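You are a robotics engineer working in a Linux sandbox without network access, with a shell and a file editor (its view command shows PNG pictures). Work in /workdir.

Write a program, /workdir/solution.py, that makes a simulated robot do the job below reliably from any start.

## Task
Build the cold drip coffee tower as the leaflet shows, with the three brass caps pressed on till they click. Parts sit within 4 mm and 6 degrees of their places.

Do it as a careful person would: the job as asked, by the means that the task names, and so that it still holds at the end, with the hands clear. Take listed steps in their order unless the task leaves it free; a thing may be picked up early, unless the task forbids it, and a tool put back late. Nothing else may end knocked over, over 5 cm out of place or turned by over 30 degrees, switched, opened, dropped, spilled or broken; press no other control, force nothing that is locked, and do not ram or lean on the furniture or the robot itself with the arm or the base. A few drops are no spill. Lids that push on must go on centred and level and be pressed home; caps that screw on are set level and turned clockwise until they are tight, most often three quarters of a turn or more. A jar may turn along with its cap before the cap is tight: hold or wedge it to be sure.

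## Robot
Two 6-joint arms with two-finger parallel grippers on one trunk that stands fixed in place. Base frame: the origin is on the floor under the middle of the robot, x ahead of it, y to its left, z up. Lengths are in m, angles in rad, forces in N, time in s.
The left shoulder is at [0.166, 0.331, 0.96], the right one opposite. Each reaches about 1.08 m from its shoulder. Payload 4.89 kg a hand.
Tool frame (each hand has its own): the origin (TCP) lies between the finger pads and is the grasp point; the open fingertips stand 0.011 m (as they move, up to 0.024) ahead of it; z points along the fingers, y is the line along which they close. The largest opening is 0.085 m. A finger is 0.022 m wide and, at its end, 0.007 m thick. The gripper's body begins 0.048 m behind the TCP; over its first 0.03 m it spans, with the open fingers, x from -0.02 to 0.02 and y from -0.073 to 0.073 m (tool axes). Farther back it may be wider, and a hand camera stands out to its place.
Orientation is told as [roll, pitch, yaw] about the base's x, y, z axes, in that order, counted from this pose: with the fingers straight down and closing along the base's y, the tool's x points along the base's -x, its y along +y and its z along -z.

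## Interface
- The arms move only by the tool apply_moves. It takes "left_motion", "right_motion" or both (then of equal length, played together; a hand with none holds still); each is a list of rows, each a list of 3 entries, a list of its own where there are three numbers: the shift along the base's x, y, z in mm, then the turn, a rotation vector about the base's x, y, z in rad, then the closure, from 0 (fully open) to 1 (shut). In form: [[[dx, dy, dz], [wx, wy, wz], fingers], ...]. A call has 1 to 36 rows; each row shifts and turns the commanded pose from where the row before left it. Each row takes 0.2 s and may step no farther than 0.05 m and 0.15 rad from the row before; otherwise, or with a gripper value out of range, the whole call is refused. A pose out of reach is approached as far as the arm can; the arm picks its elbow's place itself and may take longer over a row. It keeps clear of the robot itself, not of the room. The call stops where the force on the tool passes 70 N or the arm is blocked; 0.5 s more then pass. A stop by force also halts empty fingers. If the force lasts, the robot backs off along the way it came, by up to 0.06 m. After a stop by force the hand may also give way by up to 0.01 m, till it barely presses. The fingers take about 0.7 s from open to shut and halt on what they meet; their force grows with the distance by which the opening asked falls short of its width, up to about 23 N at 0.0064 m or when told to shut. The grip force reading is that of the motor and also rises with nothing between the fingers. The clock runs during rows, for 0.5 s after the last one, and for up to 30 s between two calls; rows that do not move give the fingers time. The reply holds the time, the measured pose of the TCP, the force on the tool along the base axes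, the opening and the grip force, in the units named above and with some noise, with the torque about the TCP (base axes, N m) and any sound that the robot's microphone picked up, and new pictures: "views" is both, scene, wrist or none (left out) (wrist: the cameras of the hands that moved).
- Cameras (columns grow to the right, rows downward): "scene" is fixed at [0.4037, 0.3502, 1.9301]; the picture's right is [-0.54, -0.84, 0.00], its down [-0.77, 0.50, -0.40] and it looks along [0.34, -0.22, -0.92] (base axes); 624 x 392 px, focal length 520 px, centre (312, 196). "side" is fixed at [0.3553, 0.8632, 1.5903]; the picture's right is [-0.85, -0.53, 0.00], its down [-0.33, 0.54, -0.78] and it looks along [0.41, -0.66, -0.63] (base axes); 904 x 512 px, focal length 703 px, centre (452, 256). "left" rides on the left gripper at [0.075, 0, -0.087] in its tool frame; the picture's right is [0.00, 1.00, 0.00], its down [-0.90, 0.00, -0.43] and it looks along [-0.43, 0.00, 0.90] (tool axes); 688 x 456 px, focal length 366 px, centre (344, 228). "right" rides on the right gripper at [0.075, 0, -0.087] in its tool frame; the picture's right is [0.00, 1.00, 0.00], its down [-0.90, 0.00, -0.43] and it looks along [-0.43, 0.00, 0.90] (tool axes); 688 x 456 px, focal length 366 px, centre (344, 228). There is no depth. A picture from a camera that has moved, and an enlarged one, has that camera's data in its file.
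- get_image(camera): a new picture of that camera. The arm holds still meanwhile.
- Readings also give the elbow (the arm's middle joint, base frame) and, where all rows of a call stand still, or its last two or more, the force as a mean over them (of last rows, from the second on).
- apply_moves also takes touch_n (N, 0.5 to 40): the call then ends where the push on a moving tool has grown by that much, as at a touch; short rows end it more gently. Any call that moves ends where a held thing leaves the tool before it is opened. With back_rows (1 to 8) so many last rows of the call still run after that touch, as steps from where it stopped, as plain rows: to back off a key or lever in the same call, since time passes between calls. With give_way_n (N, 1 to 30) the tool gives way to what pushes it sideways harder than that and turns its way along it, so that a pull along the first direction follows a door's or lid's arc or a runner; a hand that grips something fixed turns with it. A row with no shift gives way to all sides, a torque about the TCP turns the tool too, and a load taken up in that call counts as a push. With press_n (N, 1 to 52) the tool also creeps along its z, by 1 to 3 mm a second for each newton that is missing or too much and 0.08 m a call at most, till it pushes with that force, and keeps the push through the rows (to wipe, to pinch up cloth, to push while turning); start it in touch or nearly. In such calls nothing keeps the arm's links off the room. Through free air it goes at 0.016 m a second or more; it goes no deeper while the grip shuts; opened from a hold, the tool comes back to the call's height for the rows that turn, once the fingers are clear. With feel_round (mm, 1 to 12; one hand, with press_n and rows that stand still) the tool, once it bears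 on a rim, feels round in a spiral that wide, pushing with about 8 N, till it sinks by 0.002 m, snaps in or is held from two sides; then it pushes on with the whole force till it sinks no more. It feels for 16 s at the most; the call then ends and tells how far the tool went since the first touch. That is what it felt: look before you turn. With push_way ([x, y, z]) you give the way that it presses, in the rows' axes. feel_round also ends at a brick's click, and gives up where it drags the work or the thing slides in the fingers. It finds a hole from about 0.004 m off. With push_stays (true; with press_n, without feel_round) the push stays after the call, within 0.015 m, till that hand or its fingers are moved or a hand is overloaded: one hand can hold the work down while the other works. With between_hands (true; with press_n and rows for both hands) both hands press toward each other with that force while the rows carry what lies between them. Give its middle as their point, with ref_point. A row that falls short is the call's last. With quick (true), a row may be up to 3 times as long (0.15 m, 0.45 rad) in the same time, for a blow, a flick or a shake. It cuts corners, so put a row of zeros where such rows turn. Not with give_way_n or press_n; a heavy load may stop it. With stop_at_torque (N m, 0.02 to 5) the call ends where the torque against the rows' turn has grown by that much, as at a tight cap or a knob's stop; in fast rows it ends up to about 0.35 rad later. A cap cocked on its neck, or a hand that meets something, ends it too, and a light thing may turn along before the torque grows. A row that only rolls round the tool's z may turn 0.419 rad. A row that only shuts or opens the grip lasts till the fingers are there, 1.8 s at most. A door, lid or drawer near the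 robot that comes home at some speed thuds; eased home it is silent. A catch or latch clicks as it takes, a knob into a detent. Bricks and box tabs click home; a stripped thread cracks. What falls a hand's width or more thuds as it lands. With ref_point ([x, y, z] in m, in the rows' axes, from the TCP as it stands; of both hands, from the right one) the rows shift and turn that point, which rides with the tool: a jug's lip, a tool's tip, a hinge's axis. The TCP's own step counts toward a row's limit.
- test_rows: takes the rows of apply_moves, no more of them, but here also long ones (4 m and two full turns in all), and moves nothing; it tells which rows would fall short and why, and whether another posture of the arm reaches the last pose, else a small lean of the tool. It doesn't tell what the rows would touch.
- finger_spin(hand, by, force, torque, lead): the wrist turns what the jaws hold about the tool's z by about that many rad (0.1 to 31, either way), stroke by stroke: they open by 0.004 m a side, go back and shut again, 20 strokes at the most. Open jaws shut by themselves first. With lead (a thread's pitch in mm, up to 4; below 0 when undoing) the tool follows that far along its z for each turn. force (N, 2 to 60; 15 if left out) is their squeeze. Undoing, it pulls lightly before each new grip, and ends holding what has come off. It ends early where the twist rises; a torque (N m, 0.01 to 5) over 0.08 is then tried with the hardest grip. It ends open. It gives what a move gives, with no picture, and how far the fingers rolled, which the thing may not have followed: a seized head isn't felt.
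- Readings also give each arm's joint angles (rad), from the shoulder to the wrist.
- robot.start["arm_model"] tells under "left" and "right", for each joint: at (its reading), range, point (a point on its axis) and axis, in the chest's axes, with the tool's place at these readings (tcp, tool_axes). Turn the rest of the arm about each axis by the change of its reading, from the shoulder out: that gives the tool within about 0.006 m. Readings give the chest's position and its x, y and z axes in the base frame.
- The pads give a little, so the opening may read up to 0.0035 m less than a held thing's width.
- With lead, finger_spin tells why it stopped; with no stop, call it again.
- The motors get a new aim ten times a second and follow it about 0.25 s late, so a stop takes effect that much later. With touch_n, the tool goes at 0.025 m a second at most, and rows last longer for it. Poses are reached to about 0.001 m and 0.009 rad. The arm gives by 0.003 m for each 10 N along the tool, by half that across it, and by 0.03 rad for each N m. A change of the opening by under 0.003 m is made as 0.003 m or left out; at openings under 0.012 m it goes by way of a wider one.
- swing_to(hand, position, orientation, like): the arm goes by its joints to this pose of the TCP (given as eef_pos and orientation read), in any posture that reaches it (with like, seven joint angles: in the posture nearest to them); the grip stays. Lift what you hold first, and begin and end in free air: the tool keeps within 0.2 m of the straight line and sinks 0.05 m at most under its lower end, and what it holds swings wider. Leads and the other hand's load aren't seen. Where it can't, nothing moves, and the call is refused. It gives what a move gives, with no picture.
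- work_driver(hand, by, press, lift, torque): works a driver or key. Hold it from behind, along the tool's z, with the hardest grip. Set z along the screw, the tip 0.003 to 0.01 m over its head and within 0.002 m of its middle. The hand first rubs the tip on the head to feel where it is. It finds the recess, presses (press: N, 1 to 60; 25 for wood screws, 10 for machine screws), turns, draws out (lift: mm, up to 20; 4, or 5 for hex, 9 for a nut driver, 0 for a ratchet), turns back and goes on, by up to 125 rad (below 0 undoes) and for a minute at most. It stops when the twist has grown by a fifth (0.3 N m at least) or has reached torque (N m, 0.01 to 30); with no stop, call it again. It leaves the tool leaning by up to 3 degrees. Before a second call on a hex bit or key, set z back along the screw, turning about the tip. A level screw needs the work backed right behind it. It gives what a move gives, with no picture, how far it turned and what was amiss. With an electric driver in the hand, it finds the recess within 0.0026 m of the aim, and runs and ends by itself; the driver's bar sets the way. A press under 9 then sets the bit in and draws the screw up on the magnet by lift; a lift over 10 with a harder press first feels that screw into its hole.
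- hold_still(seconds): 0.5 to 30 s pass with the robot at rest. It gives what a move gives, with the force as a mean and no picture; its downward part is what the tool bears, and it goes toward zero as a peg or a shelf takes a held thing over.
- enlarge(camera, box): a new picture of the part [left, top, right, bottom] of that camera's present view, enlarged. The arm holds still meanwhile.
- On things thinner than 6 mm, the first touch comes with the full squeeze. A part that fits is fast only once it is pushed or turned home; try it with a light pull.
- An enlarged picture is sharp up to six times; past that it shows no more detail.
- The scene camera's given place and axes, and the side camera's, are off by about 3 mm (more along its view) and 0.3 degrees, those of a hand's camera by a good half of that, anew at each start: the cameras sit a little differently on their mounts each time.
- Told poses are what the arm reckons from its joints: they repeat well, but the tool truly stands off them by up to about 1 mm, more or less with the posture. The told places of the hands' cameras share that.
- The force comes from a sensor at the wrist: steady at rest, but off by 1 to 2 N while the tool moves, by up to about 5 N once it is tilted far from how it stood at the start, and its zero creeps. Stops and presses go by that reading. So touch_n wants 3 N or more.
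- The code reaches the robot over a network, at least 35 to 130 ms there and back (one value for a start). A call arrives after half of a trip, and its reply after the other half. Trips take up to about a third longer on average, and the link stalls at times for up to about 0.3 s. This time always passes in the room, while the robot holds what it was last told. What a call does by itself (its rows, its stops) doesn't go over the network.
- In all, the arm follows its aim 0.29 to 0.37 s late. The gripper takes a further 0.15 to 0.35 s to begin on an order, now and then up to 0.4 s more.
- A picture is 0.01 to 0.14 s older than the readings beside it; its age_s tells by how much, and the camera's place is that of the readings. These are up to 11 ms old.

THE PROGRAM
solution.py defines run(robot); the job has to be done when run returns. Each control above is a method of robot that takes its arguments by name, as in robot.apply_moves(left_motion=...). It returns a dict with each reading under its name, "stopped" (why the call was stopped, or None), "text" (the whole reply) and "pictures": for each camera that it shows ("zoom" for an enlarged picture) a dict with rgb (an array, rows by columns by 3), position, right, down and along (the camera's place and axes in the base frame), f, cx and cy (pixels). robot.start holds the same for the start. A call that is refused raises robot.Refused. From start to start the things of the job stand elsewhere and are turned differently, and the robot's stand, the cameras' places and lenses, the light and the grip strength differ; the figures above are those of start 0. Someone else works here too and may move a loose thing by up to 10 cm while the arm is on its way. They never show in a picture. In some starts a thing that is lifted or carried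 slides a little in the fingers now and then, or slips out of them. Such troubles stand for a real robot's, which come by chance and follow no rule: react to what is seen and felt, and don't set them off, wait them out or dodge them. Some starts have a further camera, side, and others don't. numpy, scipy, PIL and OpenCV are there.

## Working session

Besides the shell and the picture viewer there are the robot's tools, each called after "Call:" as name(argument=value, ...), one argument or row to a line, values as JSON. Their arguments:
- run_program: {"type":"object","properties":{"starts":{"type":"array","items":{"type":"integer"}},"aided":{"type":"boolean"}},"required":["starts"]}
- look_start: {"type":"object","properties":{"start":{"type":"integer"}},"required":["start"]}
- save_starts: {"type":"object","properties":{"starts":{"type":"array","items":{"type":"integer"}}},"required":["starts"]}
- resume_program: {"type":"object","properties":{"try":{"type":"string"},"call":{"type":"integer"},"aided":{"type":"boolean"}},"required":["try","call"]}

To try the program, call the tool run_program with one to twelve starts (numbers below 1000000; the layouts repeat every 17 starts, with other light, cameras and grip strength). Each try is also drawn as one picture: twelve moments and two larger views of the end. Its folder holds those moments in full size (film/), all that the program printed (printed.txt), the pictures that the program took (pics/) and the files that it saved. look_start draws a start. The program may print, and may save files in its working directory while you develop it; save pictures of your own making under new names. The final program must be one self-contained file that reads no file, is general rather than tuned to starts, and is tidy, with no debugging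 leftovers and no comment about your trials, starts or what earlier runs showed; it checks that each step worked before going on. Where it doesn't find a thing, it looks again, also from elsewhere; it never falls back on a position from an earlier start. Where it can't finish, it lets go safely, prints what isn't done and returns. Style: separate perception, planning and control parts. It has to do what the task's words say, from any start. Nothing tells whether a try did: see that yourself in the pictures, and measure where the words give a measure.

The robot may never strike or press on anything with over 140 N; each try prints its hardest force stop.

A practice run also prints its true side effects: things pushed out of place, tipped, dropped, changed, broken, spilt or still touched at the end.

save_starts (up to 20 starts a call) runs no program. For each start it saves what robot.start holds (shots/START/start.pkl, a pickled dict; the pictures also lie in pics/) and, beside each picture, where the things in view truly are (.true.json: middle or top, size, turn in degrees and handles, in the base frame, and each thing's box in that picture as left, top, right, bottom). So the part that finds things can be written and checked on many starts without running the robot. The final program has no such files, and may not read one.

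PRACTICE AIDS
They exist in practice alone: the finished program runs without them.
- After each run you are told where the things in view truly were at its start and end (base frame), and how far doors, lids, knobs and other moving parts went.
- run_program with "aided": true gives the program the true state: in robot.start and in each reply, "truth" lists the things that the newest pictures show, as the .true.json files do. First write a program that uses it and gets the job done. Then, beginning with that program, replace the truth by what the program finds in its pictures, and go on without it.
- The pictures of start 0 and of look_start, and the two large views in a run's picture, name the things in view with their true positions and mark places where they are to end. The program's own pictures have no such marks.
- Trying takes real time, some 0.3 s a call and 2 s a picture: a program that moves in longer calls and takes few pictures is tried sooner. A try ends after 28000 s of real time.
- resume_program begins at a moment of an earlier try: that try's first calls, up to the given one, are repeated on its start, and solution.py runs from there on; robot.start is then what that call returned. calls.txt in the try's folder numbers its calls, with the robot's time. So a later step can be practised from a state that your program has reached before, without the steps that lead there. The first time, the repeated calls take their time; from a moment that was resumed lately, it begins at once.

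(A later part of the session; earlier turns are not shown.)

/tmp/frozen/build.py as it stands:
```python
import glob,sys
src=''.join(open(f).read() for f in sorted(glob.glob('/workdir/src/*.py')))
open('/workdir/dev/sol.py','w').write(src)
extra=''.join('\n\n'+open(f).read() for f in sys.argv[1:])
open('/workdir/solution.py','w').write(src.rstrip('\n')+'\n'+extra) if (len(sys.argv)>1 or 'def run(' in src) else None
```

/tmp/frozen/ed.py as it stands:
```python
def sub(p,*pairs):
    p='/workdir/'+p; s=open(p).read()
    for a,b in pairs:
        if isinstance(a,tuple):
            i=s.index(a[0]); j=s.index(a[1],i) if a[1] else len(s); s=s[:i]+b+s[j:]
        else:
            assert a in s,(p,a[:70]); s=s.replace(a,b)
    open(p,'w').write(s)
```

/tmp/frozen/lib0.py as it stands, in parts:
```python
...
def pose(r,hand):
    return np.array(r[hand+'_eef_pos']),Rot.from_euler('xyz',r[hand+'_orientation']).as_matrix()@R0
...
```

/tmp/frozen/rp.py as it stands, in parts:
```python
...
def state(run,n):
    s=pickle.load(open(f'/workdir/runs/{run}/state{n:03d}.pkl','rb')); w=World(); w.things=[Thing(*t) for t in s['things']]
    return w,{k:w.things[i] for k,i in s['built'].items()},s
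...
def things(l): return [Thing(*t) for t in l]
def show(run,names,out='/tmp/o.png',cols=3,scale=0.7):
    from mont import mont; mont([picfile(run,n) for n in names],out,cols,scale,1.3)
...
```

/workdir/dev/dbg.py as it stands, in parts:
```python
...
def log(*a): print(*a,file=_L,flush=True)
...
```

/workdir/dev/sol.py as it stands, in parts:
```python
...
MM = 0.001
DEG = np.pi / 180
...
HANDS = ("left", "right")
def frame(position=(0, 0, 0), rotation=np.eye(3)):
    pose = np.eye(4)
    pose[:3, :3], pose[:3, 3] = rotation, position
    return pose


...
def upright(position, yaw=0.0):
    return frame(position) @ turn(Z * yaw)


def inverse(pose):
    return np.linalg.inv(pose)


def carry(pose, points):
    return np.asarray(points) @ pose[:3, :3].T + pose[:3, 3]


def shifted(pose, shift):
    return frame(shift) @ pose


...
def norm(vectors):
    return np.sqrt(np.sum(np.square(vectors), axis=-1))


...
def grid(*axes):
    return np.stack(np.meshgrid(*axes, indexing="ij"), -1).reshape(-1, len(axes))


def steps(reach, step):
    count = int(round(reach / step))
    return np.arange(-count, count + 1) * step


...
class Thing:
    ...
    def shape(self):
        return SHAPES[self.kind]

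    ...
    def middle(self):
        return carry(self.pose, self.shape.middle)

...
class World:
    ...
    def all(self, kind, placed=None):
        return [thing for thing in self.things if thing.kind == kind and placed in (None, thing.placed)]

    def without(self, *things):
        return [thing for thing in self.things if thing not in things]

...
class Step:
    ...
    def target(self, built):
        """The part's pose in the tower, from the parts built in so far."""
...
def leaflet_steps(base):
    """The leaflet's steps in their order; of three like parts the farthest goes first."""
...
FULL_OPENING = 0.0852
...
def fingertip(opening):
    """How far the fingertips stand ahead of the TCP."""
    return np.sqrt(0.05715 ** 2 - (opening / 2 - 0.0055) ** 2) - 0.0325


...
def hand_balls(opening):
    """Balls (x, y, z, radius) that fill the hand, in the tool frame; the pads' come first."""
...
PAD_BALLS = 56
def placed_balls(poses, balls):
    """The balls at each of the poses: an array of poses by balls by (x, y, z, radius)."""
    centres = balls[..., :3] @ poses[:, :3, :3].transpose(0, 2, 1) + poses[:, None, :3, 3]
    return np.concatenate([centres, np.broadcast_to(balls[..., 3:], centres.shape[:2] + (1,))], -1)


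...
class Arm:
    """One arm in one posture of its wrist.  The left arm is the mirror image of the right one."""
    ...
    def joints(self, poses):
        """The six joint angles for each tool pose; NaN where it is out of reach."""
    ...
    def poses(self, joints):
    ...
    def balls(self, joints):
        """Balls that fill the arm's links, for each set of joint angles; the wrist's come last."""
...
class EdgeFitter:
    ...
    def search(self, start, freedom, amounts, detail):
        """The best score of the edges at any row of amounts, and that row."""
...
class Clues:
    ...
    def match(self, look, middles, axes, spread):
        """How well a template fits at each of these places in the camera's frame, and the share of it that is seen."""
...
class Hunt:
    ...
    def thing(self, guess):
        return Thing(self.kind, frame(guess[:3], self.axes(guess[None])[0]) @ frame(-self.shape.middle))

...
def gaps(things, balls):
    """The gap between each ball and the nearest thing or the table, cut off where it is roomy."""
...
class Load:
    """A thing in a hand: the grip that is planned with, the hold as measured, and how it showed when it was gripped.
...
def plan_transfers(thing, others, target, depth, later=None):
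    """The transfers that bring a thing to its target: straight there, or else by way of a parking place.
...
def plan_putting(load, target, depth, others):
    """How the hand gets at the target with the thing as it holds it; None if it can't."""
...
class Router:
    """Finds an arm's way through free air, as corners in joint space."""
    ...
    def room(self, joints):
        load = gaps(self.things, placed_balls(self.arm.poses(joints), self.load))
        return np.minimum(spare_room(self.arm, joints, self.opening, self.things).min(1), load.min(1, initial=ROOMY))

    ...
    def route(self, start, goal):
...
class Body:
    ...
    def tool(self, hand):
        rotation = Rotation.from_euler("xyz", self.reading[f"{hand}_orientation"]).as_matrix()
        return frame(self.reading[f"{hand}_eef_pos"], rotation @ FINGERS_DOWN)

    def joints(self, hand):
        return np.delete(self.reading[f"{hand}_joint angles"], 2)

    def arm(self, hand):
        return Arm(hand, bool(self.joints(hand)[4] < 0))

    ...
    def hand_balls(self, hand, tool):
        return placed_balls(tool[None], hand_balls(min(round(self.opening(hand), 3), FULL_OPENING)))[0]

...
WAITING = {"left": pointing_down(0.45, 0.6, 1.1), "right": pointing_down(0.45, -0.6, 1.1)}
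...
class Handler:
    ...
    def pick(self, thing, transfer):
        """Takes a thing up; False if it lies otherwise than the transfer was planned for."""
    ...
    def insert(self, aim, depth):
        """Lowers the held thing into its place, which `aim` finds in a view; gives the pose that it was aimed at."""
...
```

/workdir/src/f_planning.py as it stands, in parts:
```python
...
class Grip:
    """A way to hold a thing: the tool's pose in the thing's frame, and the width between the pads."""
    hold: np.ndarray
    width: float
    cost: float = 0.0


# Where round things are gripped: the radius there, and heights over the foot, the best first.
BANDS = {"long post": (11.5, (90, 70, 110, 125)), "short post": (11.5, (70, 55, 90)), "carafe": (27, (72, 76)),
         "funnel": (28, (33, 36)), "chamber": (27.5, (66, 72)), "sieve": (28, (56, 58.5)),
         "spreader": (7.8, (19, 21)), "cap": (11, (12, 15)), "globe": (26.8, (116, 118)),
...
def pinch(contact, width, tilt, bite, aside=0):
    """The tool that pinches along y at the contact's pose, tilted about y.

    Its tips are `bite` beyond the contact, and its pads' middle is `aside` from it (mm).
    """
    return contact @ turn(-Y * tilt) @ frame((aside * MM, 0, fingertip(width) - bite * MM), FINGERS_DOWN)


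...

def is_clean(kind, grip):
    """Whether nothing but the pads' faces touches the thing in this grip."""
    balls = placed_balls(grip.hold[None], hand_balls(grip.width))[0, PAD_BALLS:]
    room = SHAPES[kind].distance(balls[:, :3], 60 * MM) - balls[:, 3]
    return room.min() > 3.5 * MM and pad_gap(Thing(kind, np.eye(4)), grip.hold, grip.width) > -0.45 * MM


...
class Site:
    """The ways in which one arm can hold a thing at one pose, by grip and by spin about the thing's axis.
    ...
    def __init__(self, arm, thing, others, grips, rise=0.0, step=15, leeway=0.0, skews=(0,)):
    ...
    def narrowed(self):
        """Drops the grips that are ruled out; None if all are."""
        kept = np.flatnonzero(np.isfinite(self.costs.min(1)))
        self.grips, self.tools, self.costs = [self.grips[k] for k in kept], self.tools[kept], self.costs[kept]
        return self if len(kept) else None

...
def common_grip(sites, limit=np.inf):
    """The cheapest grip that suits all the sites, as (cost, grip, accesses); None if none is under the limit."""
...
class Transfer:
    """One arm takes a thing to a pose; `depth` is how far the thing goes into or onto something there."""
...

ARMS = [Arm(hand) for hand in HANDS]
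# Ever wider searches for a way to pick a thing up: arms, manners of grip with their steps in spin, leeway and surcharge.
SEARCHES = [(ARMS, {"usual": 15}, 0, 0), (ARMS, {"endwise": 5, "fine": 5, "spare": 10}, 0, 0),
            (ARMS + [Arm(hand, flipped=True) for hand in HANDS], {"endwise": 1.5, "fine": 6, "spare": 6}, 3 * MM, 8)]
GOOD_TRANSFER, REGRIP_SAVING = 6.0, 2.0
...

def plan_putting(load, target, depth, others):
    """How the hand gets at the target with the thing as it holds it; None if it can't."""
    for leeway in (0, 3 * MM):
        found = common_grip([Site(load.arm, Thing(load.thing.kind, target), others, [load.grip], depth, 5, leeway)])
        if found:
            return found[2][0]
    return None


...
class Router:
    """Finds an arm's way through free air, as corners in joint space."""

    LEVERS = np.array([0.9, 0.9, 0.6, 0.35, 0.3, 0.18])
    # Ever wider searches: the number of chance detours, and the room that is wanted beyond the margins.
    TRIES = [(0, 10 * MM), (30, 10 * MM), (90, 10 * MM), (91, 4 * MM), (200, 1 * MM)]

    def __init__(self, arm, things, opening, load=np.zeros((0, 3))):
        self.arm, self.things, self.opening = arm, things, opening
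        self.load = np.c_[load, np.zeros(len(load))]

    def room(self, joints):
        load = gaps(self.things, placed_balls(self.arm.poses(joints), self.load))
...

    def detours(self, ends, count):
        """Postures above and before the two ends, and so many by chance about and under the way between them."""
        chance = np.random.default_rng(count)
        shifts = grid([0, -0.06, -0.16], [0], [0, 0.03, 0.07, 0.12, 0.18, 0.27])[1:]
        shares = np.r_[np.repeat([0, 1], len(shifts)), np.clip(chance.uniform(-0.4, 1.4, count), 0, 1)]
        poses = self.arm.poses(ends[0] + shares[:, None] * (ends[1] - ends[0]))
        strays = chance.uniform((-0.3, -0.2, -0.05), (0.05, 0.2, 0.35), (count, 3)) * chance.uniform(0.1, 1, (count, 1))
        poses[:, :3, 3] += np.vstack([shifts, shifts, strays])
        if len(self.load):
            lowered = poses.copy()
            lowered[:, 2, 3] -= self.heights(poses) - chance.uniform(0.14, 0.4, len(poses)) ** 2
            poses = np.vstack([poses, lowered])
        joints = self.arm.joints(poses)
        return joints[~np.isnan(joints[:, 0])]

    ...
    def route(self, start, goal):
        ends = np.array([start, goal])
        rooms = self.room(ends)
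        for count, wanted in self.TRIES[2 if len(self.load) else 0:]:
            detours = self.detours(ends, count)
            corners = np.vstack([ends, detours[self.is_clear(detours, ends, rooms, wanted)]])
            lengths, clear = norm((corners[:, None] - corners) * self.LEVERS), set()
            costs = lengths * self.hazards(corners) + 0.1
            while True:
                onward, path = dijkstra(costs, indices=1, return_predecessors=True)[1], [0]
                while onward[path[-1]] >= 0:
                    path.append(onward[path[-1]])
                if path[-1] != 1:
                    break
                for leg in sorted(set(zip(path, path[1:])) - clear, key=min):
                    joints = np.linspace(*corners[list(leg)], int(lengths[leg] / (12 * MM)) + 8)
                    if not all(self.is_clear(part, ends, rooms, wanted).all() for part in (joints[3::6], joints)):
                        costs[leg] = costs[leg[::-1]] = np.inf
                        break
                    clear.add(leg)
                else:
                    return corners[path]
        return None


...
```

View /workdir/runs/026_start32/film.png

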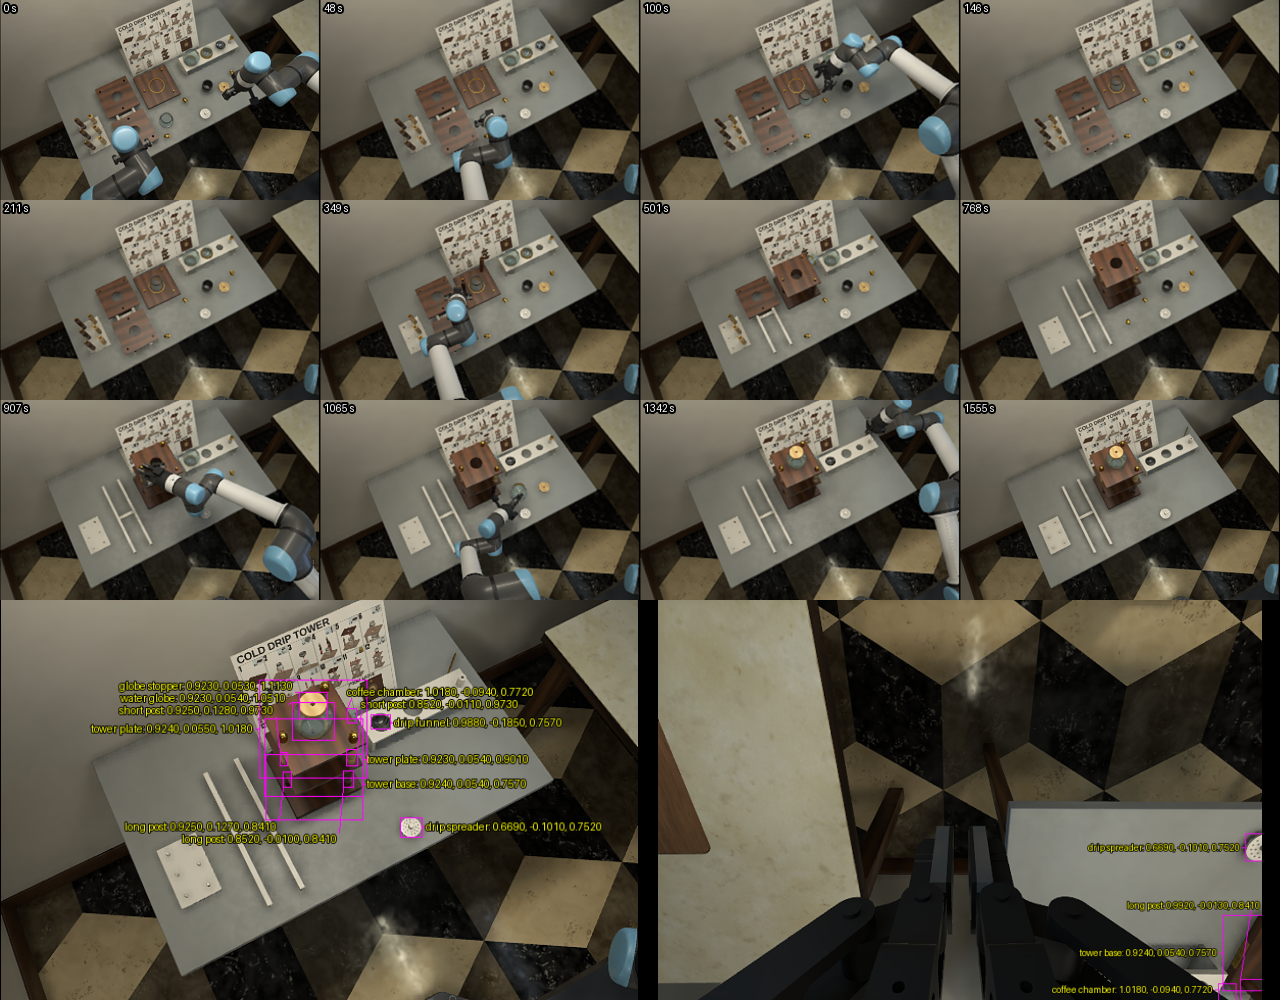

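```bash
cd /workdir; cat > /tmp/r1.py <<'EOF'
import sys,time; sys.path.insert(0,'/workdir/dev')
from rp import *
np.set_printoptions(precision=3,suppress=True,linewidth=170)
def diag(router,start,goal):
    ends=np.array([start,goal]); rooms=router.room(ends); print('rooms',rooms/MM,'joints',ends)
    print('poses',router.arm.poses(ends)[:,:3,3],router.arm.poses(ends)[:,:3,2])
    t0=time.time(); r=router.route(start,goal); print('route',r is not None and len(r),'%.1fs'%(time.time()-t0))
    if r is not None: print(router.arm.poses(r)[:,:3,3])
    return r
w,built,s=state('026_start30',478); st=leaflet_steps(built['base'])[-2]; th=w.all('stopper')[0]
p=plan_transfers(th,w.without(th),st.target(built),st.depth*MM); a=p[0].pick; arm=p[0].arm
print(a.empty_way,a.opening,a.leeway)
goal=arm.joints(shifted(a.tool,a.empty_way)[None])[0]; start=arm.joints(WAITING['right'][None])[0]
diag(Router(arm,w.things,a.opening),start,goal)
w,built,s=state('026_start32',448); st=leaflet_steps(built['base'])[-1]; th=w.all('needle')[0]
p=plan_transfers(th,w.without(th),st.target(built),st.depth*MM); a=p[0].pick; arm=p[0].arm; t=p[0]
print(a.loaded_way,a.opening,a.leeway,t.target[:3,3],t.target[:3,2])
load=Load(th,arm,t.grip,inverse(a.meant),.5,np.zeros(3)); b=plan_putting(load,t.target,t.depth,w.without(th))
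start=arm.joints(shifted(a.tool,a.loaded_way)[None])[0]; goal=arm.joints(shifted(b.tool,b.loaded_way)[None])[0]
diag(Router(arm,w.without(th),t.grip.width,carry(inverse(load.hold),th.shape.skin)),start,goal)
EOF
OMP_NUM_THREADS=1 python /tmp/r1.py
```

```text
[-0.002 -0.029  0.04 ] 0.064 0
rooms [17.     3.132] joints [[-0.75  -0.195  1.855  1.66   1.571 -0.75 ]
 [ 0.115  1.292  0.491  1.908  0.953  1.786]]
poses [[ 0.45  -0.6    1.1  ]
 [ 0.938 -0.043  0.812]] [[ 0.     0.    -1.   ]
 [ 0.035  0.587 -0.809]]
route False 5.1s
[0.   0.   0.03] 0.012 0.003 [0.778 0.02  0.743] [-0.998  0.     0.07 ]
rooms [7.381 2.188] joints [[-0.266  1.317  0.406  1.875  1.231 -2.509]
 [ 0.436  0.955  1.009  1.864  1.62  -2.706]]
poses [[ 1.016 -0.458  0.797]
 [ 0.72   0.022  0.805]] [[ 0.225  0.285 -0.932]
 [-0.069 -0.087 -0.994]]
route False 17.1s
```

```bash
cd /workdir; cat >> /tmp/r1.py <<'EOF'
R=Router(arm,w.without(th),t.grip.width,carry(inverse(load.hold),th.shape.skin))
J=np.linspace(start,goal,12)
hand, links = placed_balls(arm.poses(J), hand_balls(t.grip.width)), arm.balls(J)
camera, forearm = hand[:, -3:-2], links[:, :-4]
folded = norm(camera[..., :3] - forearm[..., :3]) - camera[..., 3] - forearm[..., 3]
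print(np.c_[arm.poses(J)[:,:3,3],folded.min(1)/MM,folded.argmin(1),gaps(R.things,hand).min(1)/MM,gaps(R.things,links).min(1)/MM,R.room(J)/MM])
EOF
sed -i 's/^diag(/0 and diag(/' /tmp/r1.py; OMP_NUM_THREADS=1 python /tmp/r1.py
```

```text
[-0.002 -0.029  0.04 ] 0.064 0
[0.   0.   0.03] 0.012 0.003 [0.778 0.02  0.743] [-0.998  0.     0.07 ]
[[  1.016  -0.458   0.797 159.67   19.      9.116  25.      7.381]
 [  1.005  -0.403   0.796 159.218  19.     -6.524  25.     -7.524]
 [  0.991  -0.349   0.796 158.764  19.     -9.891  25.    -10.891]
 [  0.972  -0.297   0.796 158.309  19.     -9.414  25.    -10.414]
 [  0.951  -0.248   0.796 157.851  19.     -5.734  25.     -6.734]
 [  0.925  -0.2     0.796 157.392  19.     -8.514  25.     -9.714]
 [  0.897  -0.156   0.797 156.932  19.     -5.983  25.     -7.183]
 [  0.866  -0.114   0.798 156.471  19.     18.702  25.     -1.393]
 [  0.832  -0.075   0.799 156.01   19.     -5.     11.052  -6.   ]
 [  0.797  -0.039   0.801 155.548  19.    -19.543 -16.194 -24.194]
 [  0.759  -0.007   0.803 155.085  19.    -23.472  15.887 -24.472]
 [  0.72    0.022   0.805 154.623  19.      3.188  25.      2.188]]
```

```bash
cd /workdir; cat > /tmp/e3.py <<'EOF'
import sys; sys.path.insert(0,'/workdir/dev')
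from ed import sub
sub('src/f_planning.py',
(('''    # Ever wider searches: the number of chance detours''','''    def __init__(self, arm, things, opening, load='''),
'''    # Ever wider searches: the numbers of chance detours and of steps out of the ends, and the room (mm) that is wanted.
    TRIES = [(0, 0, 10), (30, 0, 10), (90, 0, 10), (90, 0, 4), (60, 20, 4), (60, 25, 1), (200, 10, 1)]
    chance = np.random.default_rng(0)

'''),
('''    def detours(self, ends, count):
        """Postures above and before the two ends, and so many by chance about and under the way between them."""
        chance = np.random.default_rng(count)
        shifts =''','''    def way_out(self, joints, count):
        """Postures that lead in so many small steps from a tight place up into the open."""
        way = [joints]
        for _ in range(count):
            trials = way[-1] + self.chance.normal(0, 7 * MM, (80, 6)) / self.LEVERS
            trials = np.vstack([way[-1], trials[~np.isnan(self.arm.joints(self.arm.poses(trials))[:, 0])]])
            rooms = np.min([self.room(trials), self.room((trials + way[-1]) / 2), np.full(len(trials), 12 * MM)], 0)
            way.append(trials[np.argmax(rooms + 0.15 * self.arm.poses(trials)[:, 2, 3])])
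        return way

    def detours(self, ends, count):
        """Postures above and before the two ends, and so many by chance about and under the way between them."""
        chance = self.chance
        shifts ='''),
('''        for count, wanted in self.TRIES[2 if len(self.load) else 0:]:
            detours = self.detours(ends, count)
''','''        for count, way_steps, room in self.TRIES[2 if len(self.load) else 0:]:
            first, last, wanted = self.way_out(start, way_steps), self.way_out(goal, way_steps), room * MM
            detours = np.vstack([*first[1:], *last[1:], self.detours(np.array([first[-1], last[-1]]), count)])
'''))
EOF
python /tmp/e3.py; python dev/build.py; sed -i 's/^0 and diag(/for _ in range(3): diag(/; /^R=Router/,$d' /tmp/r1.py; OMP_NUM_THREADS=1 python /tmp/r1.py | grep -v "^rooms\|^poses"
```

```text
[-0.002 -0.029  0.04 ] 0.064 0
 [ 0.115  1.292  0.491  1.908  0.953  1.786]]
 [ 0.938 -0.043  0.812]] [[ 0.     0.    -1.   ]
 [ 0.035  0.587 -0.809]]
route 3 0.3s
[[ 0.45  -0.6    1.1  ]
 [ 0.931 -0.081  0.801]
 [ 0.938 -0.043  0.812]]
 [ 0.115  1.292  0.491  1.908  0.953  1.786]]
 [ 0.938 -0.043  0.812]] [[ 0.     0.    -1.   ]
 [ 0.035  0.587 -0.809]]
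route 3 3.0s
[[ 0.45  -0.6    1.1  ]
 [ 0.94  -0.059  0.798]
 [ 0.938 -0.043  0.812]]
 [ 0.115  1.292  0.491  1.908  0.953  1.786]]
 [ 0.938 -0.043  0.812]] [[ 0.     0.    -1.   ]
 [ 0.035  0.587 -0.809]]
route 3 3.4s
[[ 0.45  -0.6    1.1  ]
 [ 0.946 -0.057  0.805]
 [ 0.938 -0.043  0.812]]
[0.   0.   0.03] 0.012 0.003 [0.778 0.02  0.743] [-0.998  0.     0.07 ]
 [ 0.436  0.955  1.009  1.864  1.62  -2.706]]
 [ 0.72   0.022  0.805]] [[ 0.225  0.285 -0.932]
 [-0.069 -0.087 -0.994]]
route 5 18.6s
[[ 1.016 -0.458  0.797]
 [ 1.044 -0.416  0.852]
 [ 0.792 -0.098  0.881]
 [ 0.714  0.089  0.821]
 [ 0.72   0.022  0.805]]
 [ 0.436  0.955  1.009  1.864  1.62  -2.706]]
 [ 0.72   0.022  0.805]] [[ 0.225  0.285 -0.932]
 [-0.069 -0.087 -0.994]]
route 7 17.2s
[[ 1.016 -0.458  0.797]
 [ 1.038 -0.461  0.806]
 [ 1.011 -0.227  0.861]
 [ 0.991 -0.243  0.906]
 [ 0.801 -0.073  0.821]
 [ 0.714  0.055  0.839]
 [ 0.72   0.022  0.805]]
 [ 0.436  0.955  1.009  1.864  1.62  -2.706]]
 [ 0.72   0.022  0.805]] [[ 0.225  0.285 -0.932]
 [-0.069 -0.087 -0.994]]
route 7 13.8s
[[ 1.016 -0.458  0.797]
 [ 1.029 -0.457  0.799]
 [ 1.054 -0.306  0.831]
 [ 0.996 -0.258  0.901]
 [ 0.83  -0.101  0.836]
 [ 0.655  0.033  0.817]
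 [ 0.72   0.022  0.805]]
```

```bash
cd /workdir; python - <<'EOF'
import glob,re
for f in sorted(glob.glob('/workdir/runs/02[0-6]_start*/log.txt')):
    L=open(f).read().splitlines(); step=None; shut=None; plan=''
    calls={int(l.split()[0]):float(l.split()[1]) for l in open(f.replace('log.txt','calls.txt')) if l[0].isdigit()}
    out=[]
    for i,l in enumerate(L):
        if l.startswith('STEP'): step=l.split('#')[0][5:]
        if l.startswith('  plan'): plan=l.split(']')[-1]
        m=re.match(r'\s+shut #(\d+)',l)
        if m: shut=int(m[1])
        m=re.match(r'\s+#(\d+) t=(\d+).*(row \d+).*left the tool.* z ([\d.]+)',l)
        if m: out.append('%s|%s +%dcalls %.1fs %s z%s t%s'%(step,plan,int(m[1])-shut,calls[int(m[1])]-calls[shut],m[3],m[4],m[2]))
        if 'slipped out' in l: out.append(step+' slipped')
    n=sum('SLID' in l and float(re.search(r' w([\d.]+)',l)[1])>3 for l in L)
    if out or n: print(f.split('/')[3],'slides',n,out)
EOF
```

```text
021_start10 slides 0 ['cap 1 | l-68/h22/5.5 +1calls 1.8s row 5 z805.4 t601', 'stopper | l22/h29/3.1 +1calls 1.8s row 5 z805.0 t766']
021_start3 slides 0 ['long post 0 | l38/h101/1.9 +3calls 4.7s row 7 z1057.4 t171']
021_start5 slides 3 ['cap 2 | l68/h22/5.1 +3calls 4.5s row 4 z871.8 t703']
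022_start14 slides 0 ['stopper | l22/h29/3.2 +3calls 7.6s row 18 z1086.2 t886']
022_start3 slides 0 ['cap 0 | r90/h15/4.4 +3calls 11.2s row 13 z784.2 t705', 'cap 1 | r68/h22/4.9 +3calls 8.4s row 19 z796.2 t803']
022_start5 slides 0 ['needle | r45/h128/4.3 +3calls 9.9s row 26 z1201.2 t897']
023_start17 slides 1 []
023_start18 slides 0 ['sieve | r30/h71/3.8 +3calls 5.2s row 5 z896.0 t370']
023_start19 slides 0 ['chamber | r22/h81/1.8 +3calls 5.5s row 6 z942.4 t333', 'cap 0 | l76/h20/5.9 +3calls 11.5s row 6 z786.9 t708']
023_start24 slides 0 ['cap 2 | l68/h22/4.8 +3calls 8.7s row 6 z821.6 t651']
023_start25 slides 0 ['sieve | r22/h72/3.7 +1calls 1.7s row 5 z865.0 t356']
023_start27 slides 1 []
025_start0 slides 2 []
025_start15 slides 9 []
025_start4 slides 0 ['cap 1 | r68/h22/5.0 +3calls 10.8s row 16 z832.7 t1045']
026_start31 slides 0 ['long post 1 | l38/h101/1.8 +3calls 13.2s row 14 z909.8 t389']
026_start32 slides 0 ['carafe | l22/h86/1.7 +6calls 10.0s row 1 z864.7 t65']
026_start33 slides 1 ['long post 1 | l-105/h2/5.5+l-68/h97/4.2 +3calls 15.6s row 8 z843.1 t536', 'cap 0 | r90/h15/6.7 +3calls 13.1s row 22 z939.1 t1486', 'cap 1 | l90/h15/5.1 +4calls 12.3s row 16 z933.1 t1736']
026_start35 slides 1 []
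```

```bash
cd /workdir; sed -n '/DROP cap 1/,/GIVEUP cap/p' runs/026_start30/log.txt | cut -c1-200; cat dev/cases.py; cat /tmp/c6.py
```

```text
  DROP cap 1 row 5 31 [ 872.  -438.6  817.1] lean 93
    shut #404 0.0 23.6
  !! #404 harness drop
  look [790.4 -19.1 762.3] 104 ('right52', array([ 790.7, -296.7,  956.6])) {'cap': 1}
      verify right52 base 1 d [-0.2  0.6  0. ] w0.1 sup 0.51 n 143 lean 0.0 err [0.8 1.4 0.5] tilt 0
  look [ 872.6 -435.8  752. ] 19 ('right53', array([ 796.5, -480.4,  996.3])) {'cap': 1}
      best [1014.6 -278.5  810.2] lean 107 94(10)
  look [1015.  -278.4  811.3] 14 ('right54', array([ 957.3, -280.4,  971.1])) {'cap': 1}
      best [1044.1 -252.5  782.7] lean 139 77(9) 78(9)
      sight cap [1045.2 -253.6  782.6] lean 138 yaw 26 sup 0.58 col 0.10 ov 0.16 
  SEARCH 410 cap from [ 872.1 -438.1  748.5] looks 2 cpu 10 found [(array([1045.2, -253.6,  782.6]), 138)] truth []
STEP cap 1 #414 t=1105 real=1496 cpu=176
  plan cap [1045.2 -253.6  782.6] FAIL
  GIVEUP cap 1 no way
"""the lost-thing cases of the harness runs"""
from rp import *
def all_cases(pattern='025_start*'):
    out=[]
    for f in sorted(glob.glob(f'/workdir/runs/{pattern}/search*.pkl'),key=lambda f:(f.split('/')[-2][:3],int(f.split('start')[1].split('/')[0]),f)):
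        r=pickle.load(open(f,'rb')); r['run']=f.split('/')[-2]; r['id']=r['run'].split('start')[1]+'/'+str(int(f[-7:-4]))
        if not r['run'].startswith('025'): r['id']=r['run'][:3]+':'+r['id']
        r['kind']=list(r['missing'])[0]; known=things(r['things'])
        loose=[t for t in r['truth'] if NAMES.get(t['name'])==r['kind'] and all(norm(b.middle-t['centre'])>12*MM for b in known if b.kind==r['kind'])]
        r['true']=loose[-1] if loose else None
        out.append(r)
    return out
def world_of(r):
    w=World(things(r['things'])); w.lost={k:list(v) for k,v in r['lost'].items()}; return w
def views_of(r,n=99): return [view_of(r['run'],v) for v in r['views'][:n]]
def far_of(r): return [view_of(r['run'],v) for v in r['far']]
def crop(view,c,rad,size=260):
    px,d=view.project(np.array(c)); h=view.focal*rad/d; s=size/2/h
    A=np.array([[s,0,size/2-s*px[0]],[0,s,size/2-s*px[1]]])
    out=cv2.warpAffine(view.rgb,A,(size,size),flags=cv2.INTER_CUBIC); return (255*(out/255.)**0.75).astype(np.uint8)
def sheet(tiles,out,cols):
    tiles=tiles+[np.zeros_like(tiles[0])]*(-len(tiles)%cols)
    cv2.imwrite(out,np.vstack([np.hstack(tiles[i:i+cols]) for i in range(0,len(tiles),cols)])[...,::-1])
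def label(t,s):
    t=t.copy(); cv2.putText(t,s,(3,14),0,0.45,(255,255,0),1,cv2.LINE_AA); return t
import sys,time; sys.path.insert(0,'/workdir/dev')
from cases import *
np.set_printoptions(precision=0,suppress=True,linewidth=200)
C={r['id']:r for r in all_cases()}
for i in sys.argv[1:]:
    r=C[i]; kind=r['kind']; V=views_of(r); known=things(r['things'])
    lost=let_down(Thing(kind,r['lost'][kind][0]),known,.4)
    t0=time.time(); h=Hunt(kind,known); hp=Hopes(h.terrain,[lost]); w=World(known); w.lost=[lost]
    p=hp.next_places([],known); L=plan_looks(w,p,(.26,.32),ARMS,())
    print(i,kind,'ghost',lost.middle/MM,'aim',p.mean(0)/MM,len(p),'looks',len(L),'%.1f'%(time.time()-t0))
    for k,v in enumerate(V):
        h.add(v); f=h.catch()
        if f: print('   found',k,(f.middle-(r['true']['centre'] if r['true'] else 0))/MM,round(lean_of(f.pose)/DEG),r['true'] and r['true']['tilt']); break
        s=h.suspect(1.2)
        if s: print('   suspect',k,s[0].middle/MM,len(plan_looks(w,all_points([s[0]]),np.array([.15,.2,.28])+s[0].shape.radius,ARMS,s[1])))
```

```bash
cd /workdir; python - <<'EOF'
import sys; sys.path.insert(0,'/workdir/dev')
from rp import *
show('026_start30',['right53','right54'],cols=2,scale=1.0)
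EOF
```

```text
(no output)
```

View /tmp/o.png

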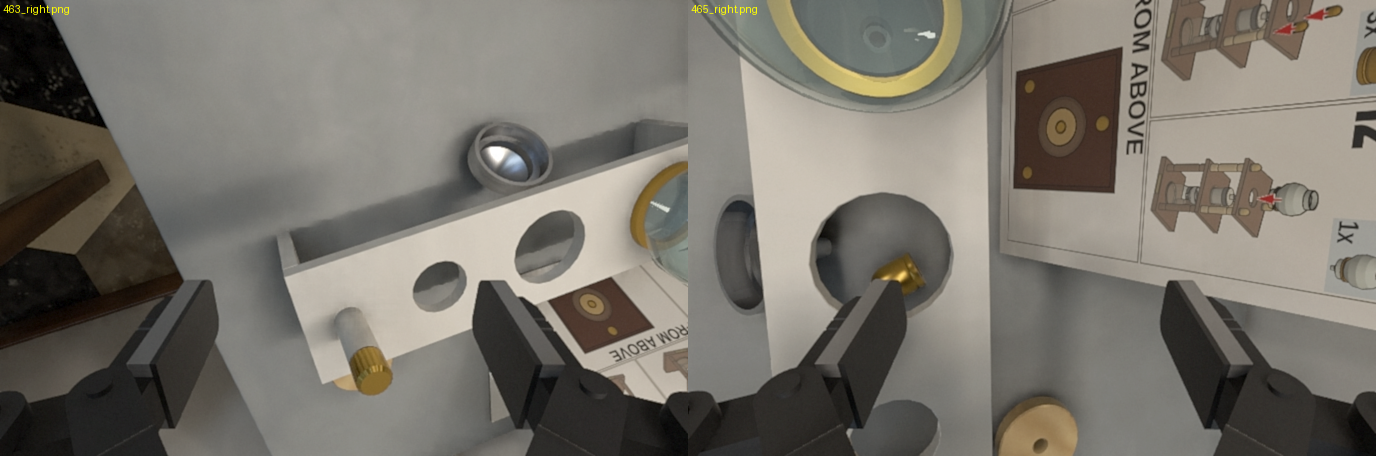

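```bash
cd /workdir; grep -h -B1 SEARCH runs/026_start*/log.txt | grep sight | awk '{$1="";print}' | sed 's/\[.*\] lean/lean/; s/err.*//' | sort | awk '{printf "%s;",$0} END{print ""}' | sed 's/ yaw [-0-9]*//g; s/ lean//g' | fold -w 200; sed -n '/!! #147/,/GIVEUP/p' runs/026_start31/log.txt | cut -c1-200
```

```text
 cap 138 sup 0.58 col 0.10 ov 0.16; cap 90 sup 0.66 col 0.98 ov 0.93; cap 90 sup 0.68 col 0.95 ov 0.94; cap 90 sup 0.64 col 0.98 ov 0.90; cap 90 sup 0.61 col 0.89 ov 0.89; cap 90 sup 0.57 col 0.75 ov 
0.95; cap 90 sup 0.59 col 0.95 ov 0.92; cap 90 sup 0.55 col 0.95 ov 0.94; cap 90 sup 0.59 col 0.91 ov 0.89; carafe 0 sup 0.44 col 0.22 ov 0.36 ; carafe 0 sup 0.45 col 0.27 ov 0.23 ; carafe 0 sup 0.60 
col 0.50 ov 0.61 ; carafe 0 sup 0.65 col 0.42 ov 0.44 ; carafe 90 sup 0.59 col 0.71 ov 0.91 ; carafe 90 sup 0.62 col 0.61 ov 0.93 ; chamber 18 sup 0.73 col 0.46 ov 0.47 ; chamber 75 sup 0.65 col 0.52 
ov 0.85 ; chamber 75 sup 0.60 col 0.63 ov 0.82 ; chamber 82 sup 0.50 col 0.56 ov 0.73 ; chamber 90 sup 0.58 col 0.60 ov 1.00 ; funnel 0 sup 0.60 col 0.77 ov 0.55 ; funnel 0 sup 0.66 col 0.80 ov 0.50 ;
 funnel 0 sup 0.71 col 0.76 ov 0.54 ; funnel 47 sup 0.39 col 0.87 ov 0.51 ; funnel 48 sup 0.66 col 0.86 ov 0.67 ; funnel 48 sup 0.55 col 0.88 ov 0.57 ; funnel 48 sup 0.58 col 0.92 ov 0.60 ; funnel 48 
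sup 0.66 col 0.79 ov 0.61 ; globe 0 sup 0.55 col 0.51 ov 0.52 ; globe 0 sup 0.69 col 0.50 ov 0.72 ; globe 0 sup 0.71 col 0.49 ov 0.48 ; globe 68 sup 0.39 col 0.46 ov 0.89 ; long post 0 sup 0.64 col 0.
62 ov 0.36 ; long post 0 sup 0.67 col 0.53 ov 0.53 ; long post 0 sup 0.80 col 0.70 ov 0.70 ; long post 0 sup 0.84 col 0.80 ov 0.41 ; long post 90 sup 0.63 col 0.75 ov 0.40 ; long post 90 sup 0.70 col 
0.79 ov 0.40 ; long post 90 sup 0.81 col 0.78 ov 0.65 ; long post 90 sup 0.85 col 0.42 ov 0.62 ; long post 90 sup 0.54 col 0.05 ov 0.04 ; long post 90 sup 0.79 col 0.74 ov 0.84 ; needle 0 sup 0.81 col
 0.25 ov 0.97; needle 86 sup 0.71 col 0.89 ov 0.98; needle 86 sup 0.81 col 0.80 ov 0.98; needle 86 sup 0.93 col 0.92 ov 0.49; short post 0 sup 0.82 col 0.88 ov 0.86 ; short post 0 sup 0.84 col 0.91 ov
 0.91 ; short post 75 sup 0.77 col 0.71 ov 0.99 ; short post 87 sup 0.47 col 0.87 ov 0.98 ; sieve 0 sup 0.83 col 0.81 ov 0.61 ; sieve 179 sup 0.74 col 0.56 ov 0.40 ; sieve 84 sup 0.69 col 0.67 ov 0.52
 ; sieve 84 sup 0.77 col 0.51 ov 0.43 ; sieve 85 sup 0.62 col 0.47 ov 0.43 ; spreader 0 sup 0.59 col 0.86 ov 0.86 ; spreader 0 sup 0.83 col 0.87 ov 0.77 ; spreader 0 sup 0.85 col 0.45 ov 0.64 ; spread
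er 0 sup 0.86 col 0.77 ov 0.74 ; spreader 0 sup 0.88 col 0.48 ov 0.48 ; spreader 180 sup 0.80 col 0.46 ov 0.41 ; stopper 0 sup 0.67 col 0.94 ov 0.73 ; stopper 0 sup 0.69 col 0.96 ov 0.94 ; stopper 0 s
up 0.73 col 0.97 ov 0.94 ; stopper 0 sup 0.77 col 0.99 ov 0.97 ; stopper 180 sup 0.88 col 0.98 ov 0.95 ;
  !! #147 the left hand didn't arrive (stopped in row 14 (left hand): the held thing left the tool; the commanded pose is now the measured one)
    #148 t=391 {} |  {'heard': 'thud'} F [-1.6, 1.6, -0.7] z 909.8
  look [866.1  39.7 762.3] 104 ('left29', array([ 808.7,  140.8, 1080.2])) {'long post': 1}
      verify left29 base 1 d [-0.2  0.8  0. ] w0.1 sup 0.74 n 194 lean 0.0 err [0.1 0.8 0.5] tilt 0
  look [937.8 398.9 759.3] 18 ('left30', array([ 862.4,  356.3, 1003. ])) {'long post': 1}
      best [848.4 584.7 750.7] lean 90 21(7)
  look [939.2 589.3 740. ] 30 ('left31', array([859.7, 590.8, 957.3])) {'long post': 1}
      best [847.2 591.2 744.4] lean 90 19(7) 31(6)
  look [833.7 589.4 745.1] 30 ('left32', array([710.8, 519.6, 928.2])) {'long post': 1}
      best [862.  590.8 744.2] lean 90 16(8) 31(6) 13(10)
  look [690.  666.2 749.6] 30 ('left33', array([610.5, 666.4, 966.7])) {'long post': 1}
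      best [898.2 591.4 742.8] lean 90 11(7) 34(10) 6(10) -1(10)
  look [789.6 355.6 775.7] 27 ('left34', array([ 714.6,  401.3, 1019.4])) {'long post': 1}
      best [881.6 591.7 742.8] lean 90 13(8) 29(9) 11(10) -1(10) 9(4)
  look [814.  589.8 742.3] 30 ('left35', array([690.7, 662.5, 923.6])) {'long post': 1}
      best [868.4 592.  742.7] lean 90 19(9) 22(8) 10(10) 2(10) 10(4) 4(10)
  look [796.4 593.  743. ] 30 ('left36', array([673.6, 664.9, 925.8])) {'long post': 1}
      best [880.9 592.2 742.8] lean 90 15(8) 24(9) 7(10) 3(10) 10(4) 1(10) 4(10)
  look [691.3 598.2 749.8] 30 ('left37', array([652.4, 532.2, 967.4])) {'long post': 1}
      best [881.6 591.7 742.1] lean 90 10(8) 30(9) 11(10) 1(10) 8(4) -1(10) 2(10) 14(7)
  look [926.1 589.5 738.7] 30 ('left38', array([924.8, 731.4, 921.3])) {'long post': 1}
      best [903.5 591.5 738.5] lean 90 16(5) 32(10) -2(8) 7(9) 1(3) 4(9) 6(9) 10(6) 13(8)
      sight long post [904.1 591.5 738.5] lean 90 yaw 0 sup 0.54 col 0.05 ov 0.04 err [  89.1  466.5 -102.5] tilt 0
  SEARCH 153 long post from [933.  398.6 820.9] looks 9 cpu 43 found [(array([904.1, 591.5, 738.5]), 90)] truth [((1.143, 0.696, 0.012), 90)]
STEP long post 1 #171 t=472 real=612 cpu=107
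  plan long post [904.1 591.5 738.5] FAIL
  GIVEUP long post 1 no way
```

```bash
cd /workdir; cat > /tmp/e4.py <<'EOF'
import sys; sys.path.insert(0,'/workdir/dev')
from ed import sub
sub('src/f_planning.py',
('''    """A way to hold a thing: the tool's pose in the thing's frame, and the width between the pads."""
    hold: np.ndarray
    width: float
    cost: float = 0.0
''','''    """A way to hold a thing: the tool's pose in the thing's frame, and the width between the pads.

    In a rough grip the thing is caught anyhow, and there is no telling how it will sit.
    """
    hold: np.ndarray
    width: float
    cost: float = 0.0
    rough: bool = False
'''),
('''def is_clean(''','''def rough_grips(thing):
    """Rough grips about the middle of a thing as it lies now, in sets of about one width."""
    sets, skin = {}, carry(thing.pose, thing.shape.skin)
    for yaw, tilt, bite, aside in grid(np.arange(0, 360, 10) * DEG, steps(84, 7) * DEG, (12, 5, -3), (0, -8, 8)):
        tool = pinch(upright(skin.mean(0), yaw), 40 * MM, tilt, bite, aside)
        x, y, z = carry(inverse(tool), skin).T
        caught = y[(np.abs(x) < 11 * MM) & (np.abs(fingertip(40 * MM) - 19 * MM - z) < 17 * MM)]
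        if len(caught) > 3 and 5 * MM < np.ptp(caught) < FULL_OPENING - 6 * MM:
            hold = inverse(thing.pose) @ tool @ frame(Y * (caught.max() + caught.min()) / 2)
            width = np.ceil(np.ptp(caught) / (4 * MM)) * 4 * MM
            missed = 1 - np.ptp(caught) / np.ptp(y[np.abs(x) < 25 * MM])
            sets.setdefault(width, []).append(Grip(hold, width, 8 * missed + 0.15 * (abs(aside) - bite + 12), True))
    return list(sets.values())


def is_clean('''),
('''def plan_putting(''','''def plan_fetching(thing, others):
    """For a thing that no proper grip gets at: a transfer without a target, which fetches it out in a rough grip."""
    best, least = None, np.inf
    for arm, grips in itertools.product(ALL_ARMS, rough_grips(thing)):
        site = Site(arm, thing, others, grips, step=360, leeway=1.5 * MM).narrowed()
        found = site and common_grip([site], least - 4 * arm.flipped)
        if found:
            least = found[0] + 4 * arm.flipped
            best = Transfer(arm, found[1], found[2][0], None, 0, least)
    return best


def plan_putting('''),
('''ARMS = [Arm(hand) for hand in HANDS]
''','''ARMS = [Arm(hand) for hand in HANDS]
ALL_ARMS = ARMS + [Arm(hand, flipped=True) for hand in HANDS]
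'''),
('(ARMS + [Arm(hand, flipped=True) for hand in HANDS], {"endwise": 1.5','(ALL_ARMS, {"endwise": 1.5'))
EOF
python /tmp/e4.py; python dev/build.py; cat > /tmp/r2.py <<'EOF'
import sys,time; sys.path.insert(0,'/workdir/dev')
from rp import *
np.set_printoptions(precision=2,suppress=True,linewidth=170)
for f in sys.argv[1:]:
    r=pickle.load(open(f,'rb')); th=Thing(r['kind'],r['pose']); O=things(r['others']); t0=time.time()
    t=plan_fetching(th,O); rack=[o for o in O if o.kind=='glass rack'][0]
    print(f[5:],th.kind,th.middle,'in rack',carry(inverse(rack.pose),th.middle)/MM,'%.0fs'%(time.time()-t0),t and (t.arm,round(t.cost,1),round(t.grip.cost,1),t.grip.width,t.pick.opening,t.pick.tool[:3,2],t.pick.loaded_way))
EOF
OMP_NUM_THREADS=1 python /tmp/r2.py runs/02[56]*/noway*.pkl
```

```text
025_start4/noway475.pkl globe [ 1.02 -0.08  0.78] in rack [ 70.56 199.13  41.32] 1s None
026_start30/noway094.pkl funnel [ 0.9  -0.32  0.76] in rack [-47.86  11.    15.88] 2s None
026_start30/noway414.pkl cap [ 1.05 -0.25  0.78] in rack [94.77 76.29 42.63] 1s None
026_start31/noway171.pkl long post [0.9  0.59 0.74] in rack [-42.6  870.13  -1.5 ] 1s (Arm(hand='left', flipped=False), np.float64(5.9), np.float64(3.5), np.float64(0.02), np.float64(0.041999999999999996), array([-0.,  0., -1.]), array([0.  , 0.  , 0.04]))
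026_start32/noway085.pkl funnel [ 0.99 -0.18  0.76] in rack [38.11 95.77 16.47] 1s None
026_start32/noway179.pkl chamber [ 1.02 -0.09  0.77] in rack [ 69.06 187.18  31.24] 1s None
026_start35/noway060.pkl funnel [ 0.97 -0.2   0.76] in rack [ 17.39 -18.96  16.97] 1s None
```

```bash
cd /workdir; cat > /tmp/r3.py <<'EOF'
import sys,time; sys.path.insert(0,'/workdir/dev')
from rp import *
np.set_printoptions(precision=2,suppress=True,linewidth=170)
for f in sys.argv[1:]:
    r=pickle.load(open(f,'rb')); th=Thing(r['kind'],r['pose']); O=things(r['others']); t0=time.time()
    G=rough_grips(th); print(f,th.kind,th.pose[:3,2],sum(map(len,G)),[(o.kind,o.middle[:2]) for o in O if norm((o.middle-th.middle)[:2])<.25])
    for arm in ALL_ARMS:
        rows=[]
        for g in G:
            tools=np.array([th.pose@x.hold for x in g]); J=arm.joints(tools); ok=~np.isnan(J[:,0])
            if not ok.any(): continue
            hb=placed_balls(tools[ok],hand_balls(g[0].width)); h=gaps(O,hb); l=gaps(O,arm.balls(J[ok])).min(1)
            rows.append(np.c_[np.minimum(h.min(1),l)/MM,h[:,:PAD_BALLS].min(1)/MM,h[:,PAD_BALLS:].min(1)/MM,h.argmin(1),l/MM,tools[ok][:,:3,2],tools[ok][:,2,0],np.full(ok.sum(),g[0].width/MM)])
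        if rows:
            rows=np.vstack(rows); rows=rows[np.argsort(-rows[:,0])]; print(arm,len(rows),(rows[:,0]>0).sum()); print(rows[:2])
EOF
OMP_NUM_THREADS=1 python /tmp/r3.py runs/026_start30/noway094.pkl runs/026_start35/noway060.pkl
```

```text
runs/026_start30/noway094.pkl funnel [-0.74  0.1   0.67] 8100 [('glass rack', array([ 0.95, -0.33])), ('globe', array([ 0.95, -0.21])), ('needle', array([ 0.95, -0.47])), ('sieve', array([ 0.82, -0.45])), ('chamber', array([ 0.85, -0.35])), ('stopper', array([ 1.04, -0.46])), ('spreader', array([ 0.73, -0.31])), ('cap', array([ 0.9 , -0.47])), ('cap', array([ 0.73, -0.16]))]
Arm(hand='right', flipped=False) 4847 0
[[-4.45 -4.45 -4.25 12.   25.    0.34 -0.12 -0.93  0.36 60.  ]
 [-4.45 -4.45 -4.25 34.   25.    0.34 -0.12 -0.93 -0.36 60.  ]]
Arm(hand='right', flipped=True) 1281 0
[[ -2.72  12.    -2.72 149.    22.29   0.63  -0.75  -0.22   0.97  20.  ]
 [ -4.7   -4.7   -4.29  18.    25.     0.57  -0.68  -0.45   0.89  56.  ]]
runs/026_start35/noway060.pkl funnel [-0.71  0.19  0.68] 8100 [('glass rack', array([ 0.95, -0.18])), ('globe', array([ 0.95, -0.07])), ('needle', array([ 0.95, -0.32])), ('sieve', array([ 1.05, -0.26])), ('chamber', array([ 0.75, -0.27])), ('stopper', array([ 0.76, -0.09])), ('spreader', array([ 0.82, -0.38])), ('cap', array([ 0.89, -0.29]))]
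Arm(hand='right', flipped=False) 2928 0
[[-5.37 -5.37 -4.87 33.   25.    0.24  0.04 -0.97 -0.24 56.  ]
 [-5.94 -5.94 -4.45 33.   25.    0.36  0.   -0.93 -0.36 60.  ]]
Arm(hand='right', flipped=True) 611 0
[[ -1.75   3.65  -1.75 149.    15.01   0.94  -0.    -0.34   0.94  56.  ]
 [ -1.75   3.37  -1.75 149.    25.     0.93  -0.16  -0.34   0.94  52.  ]]
```

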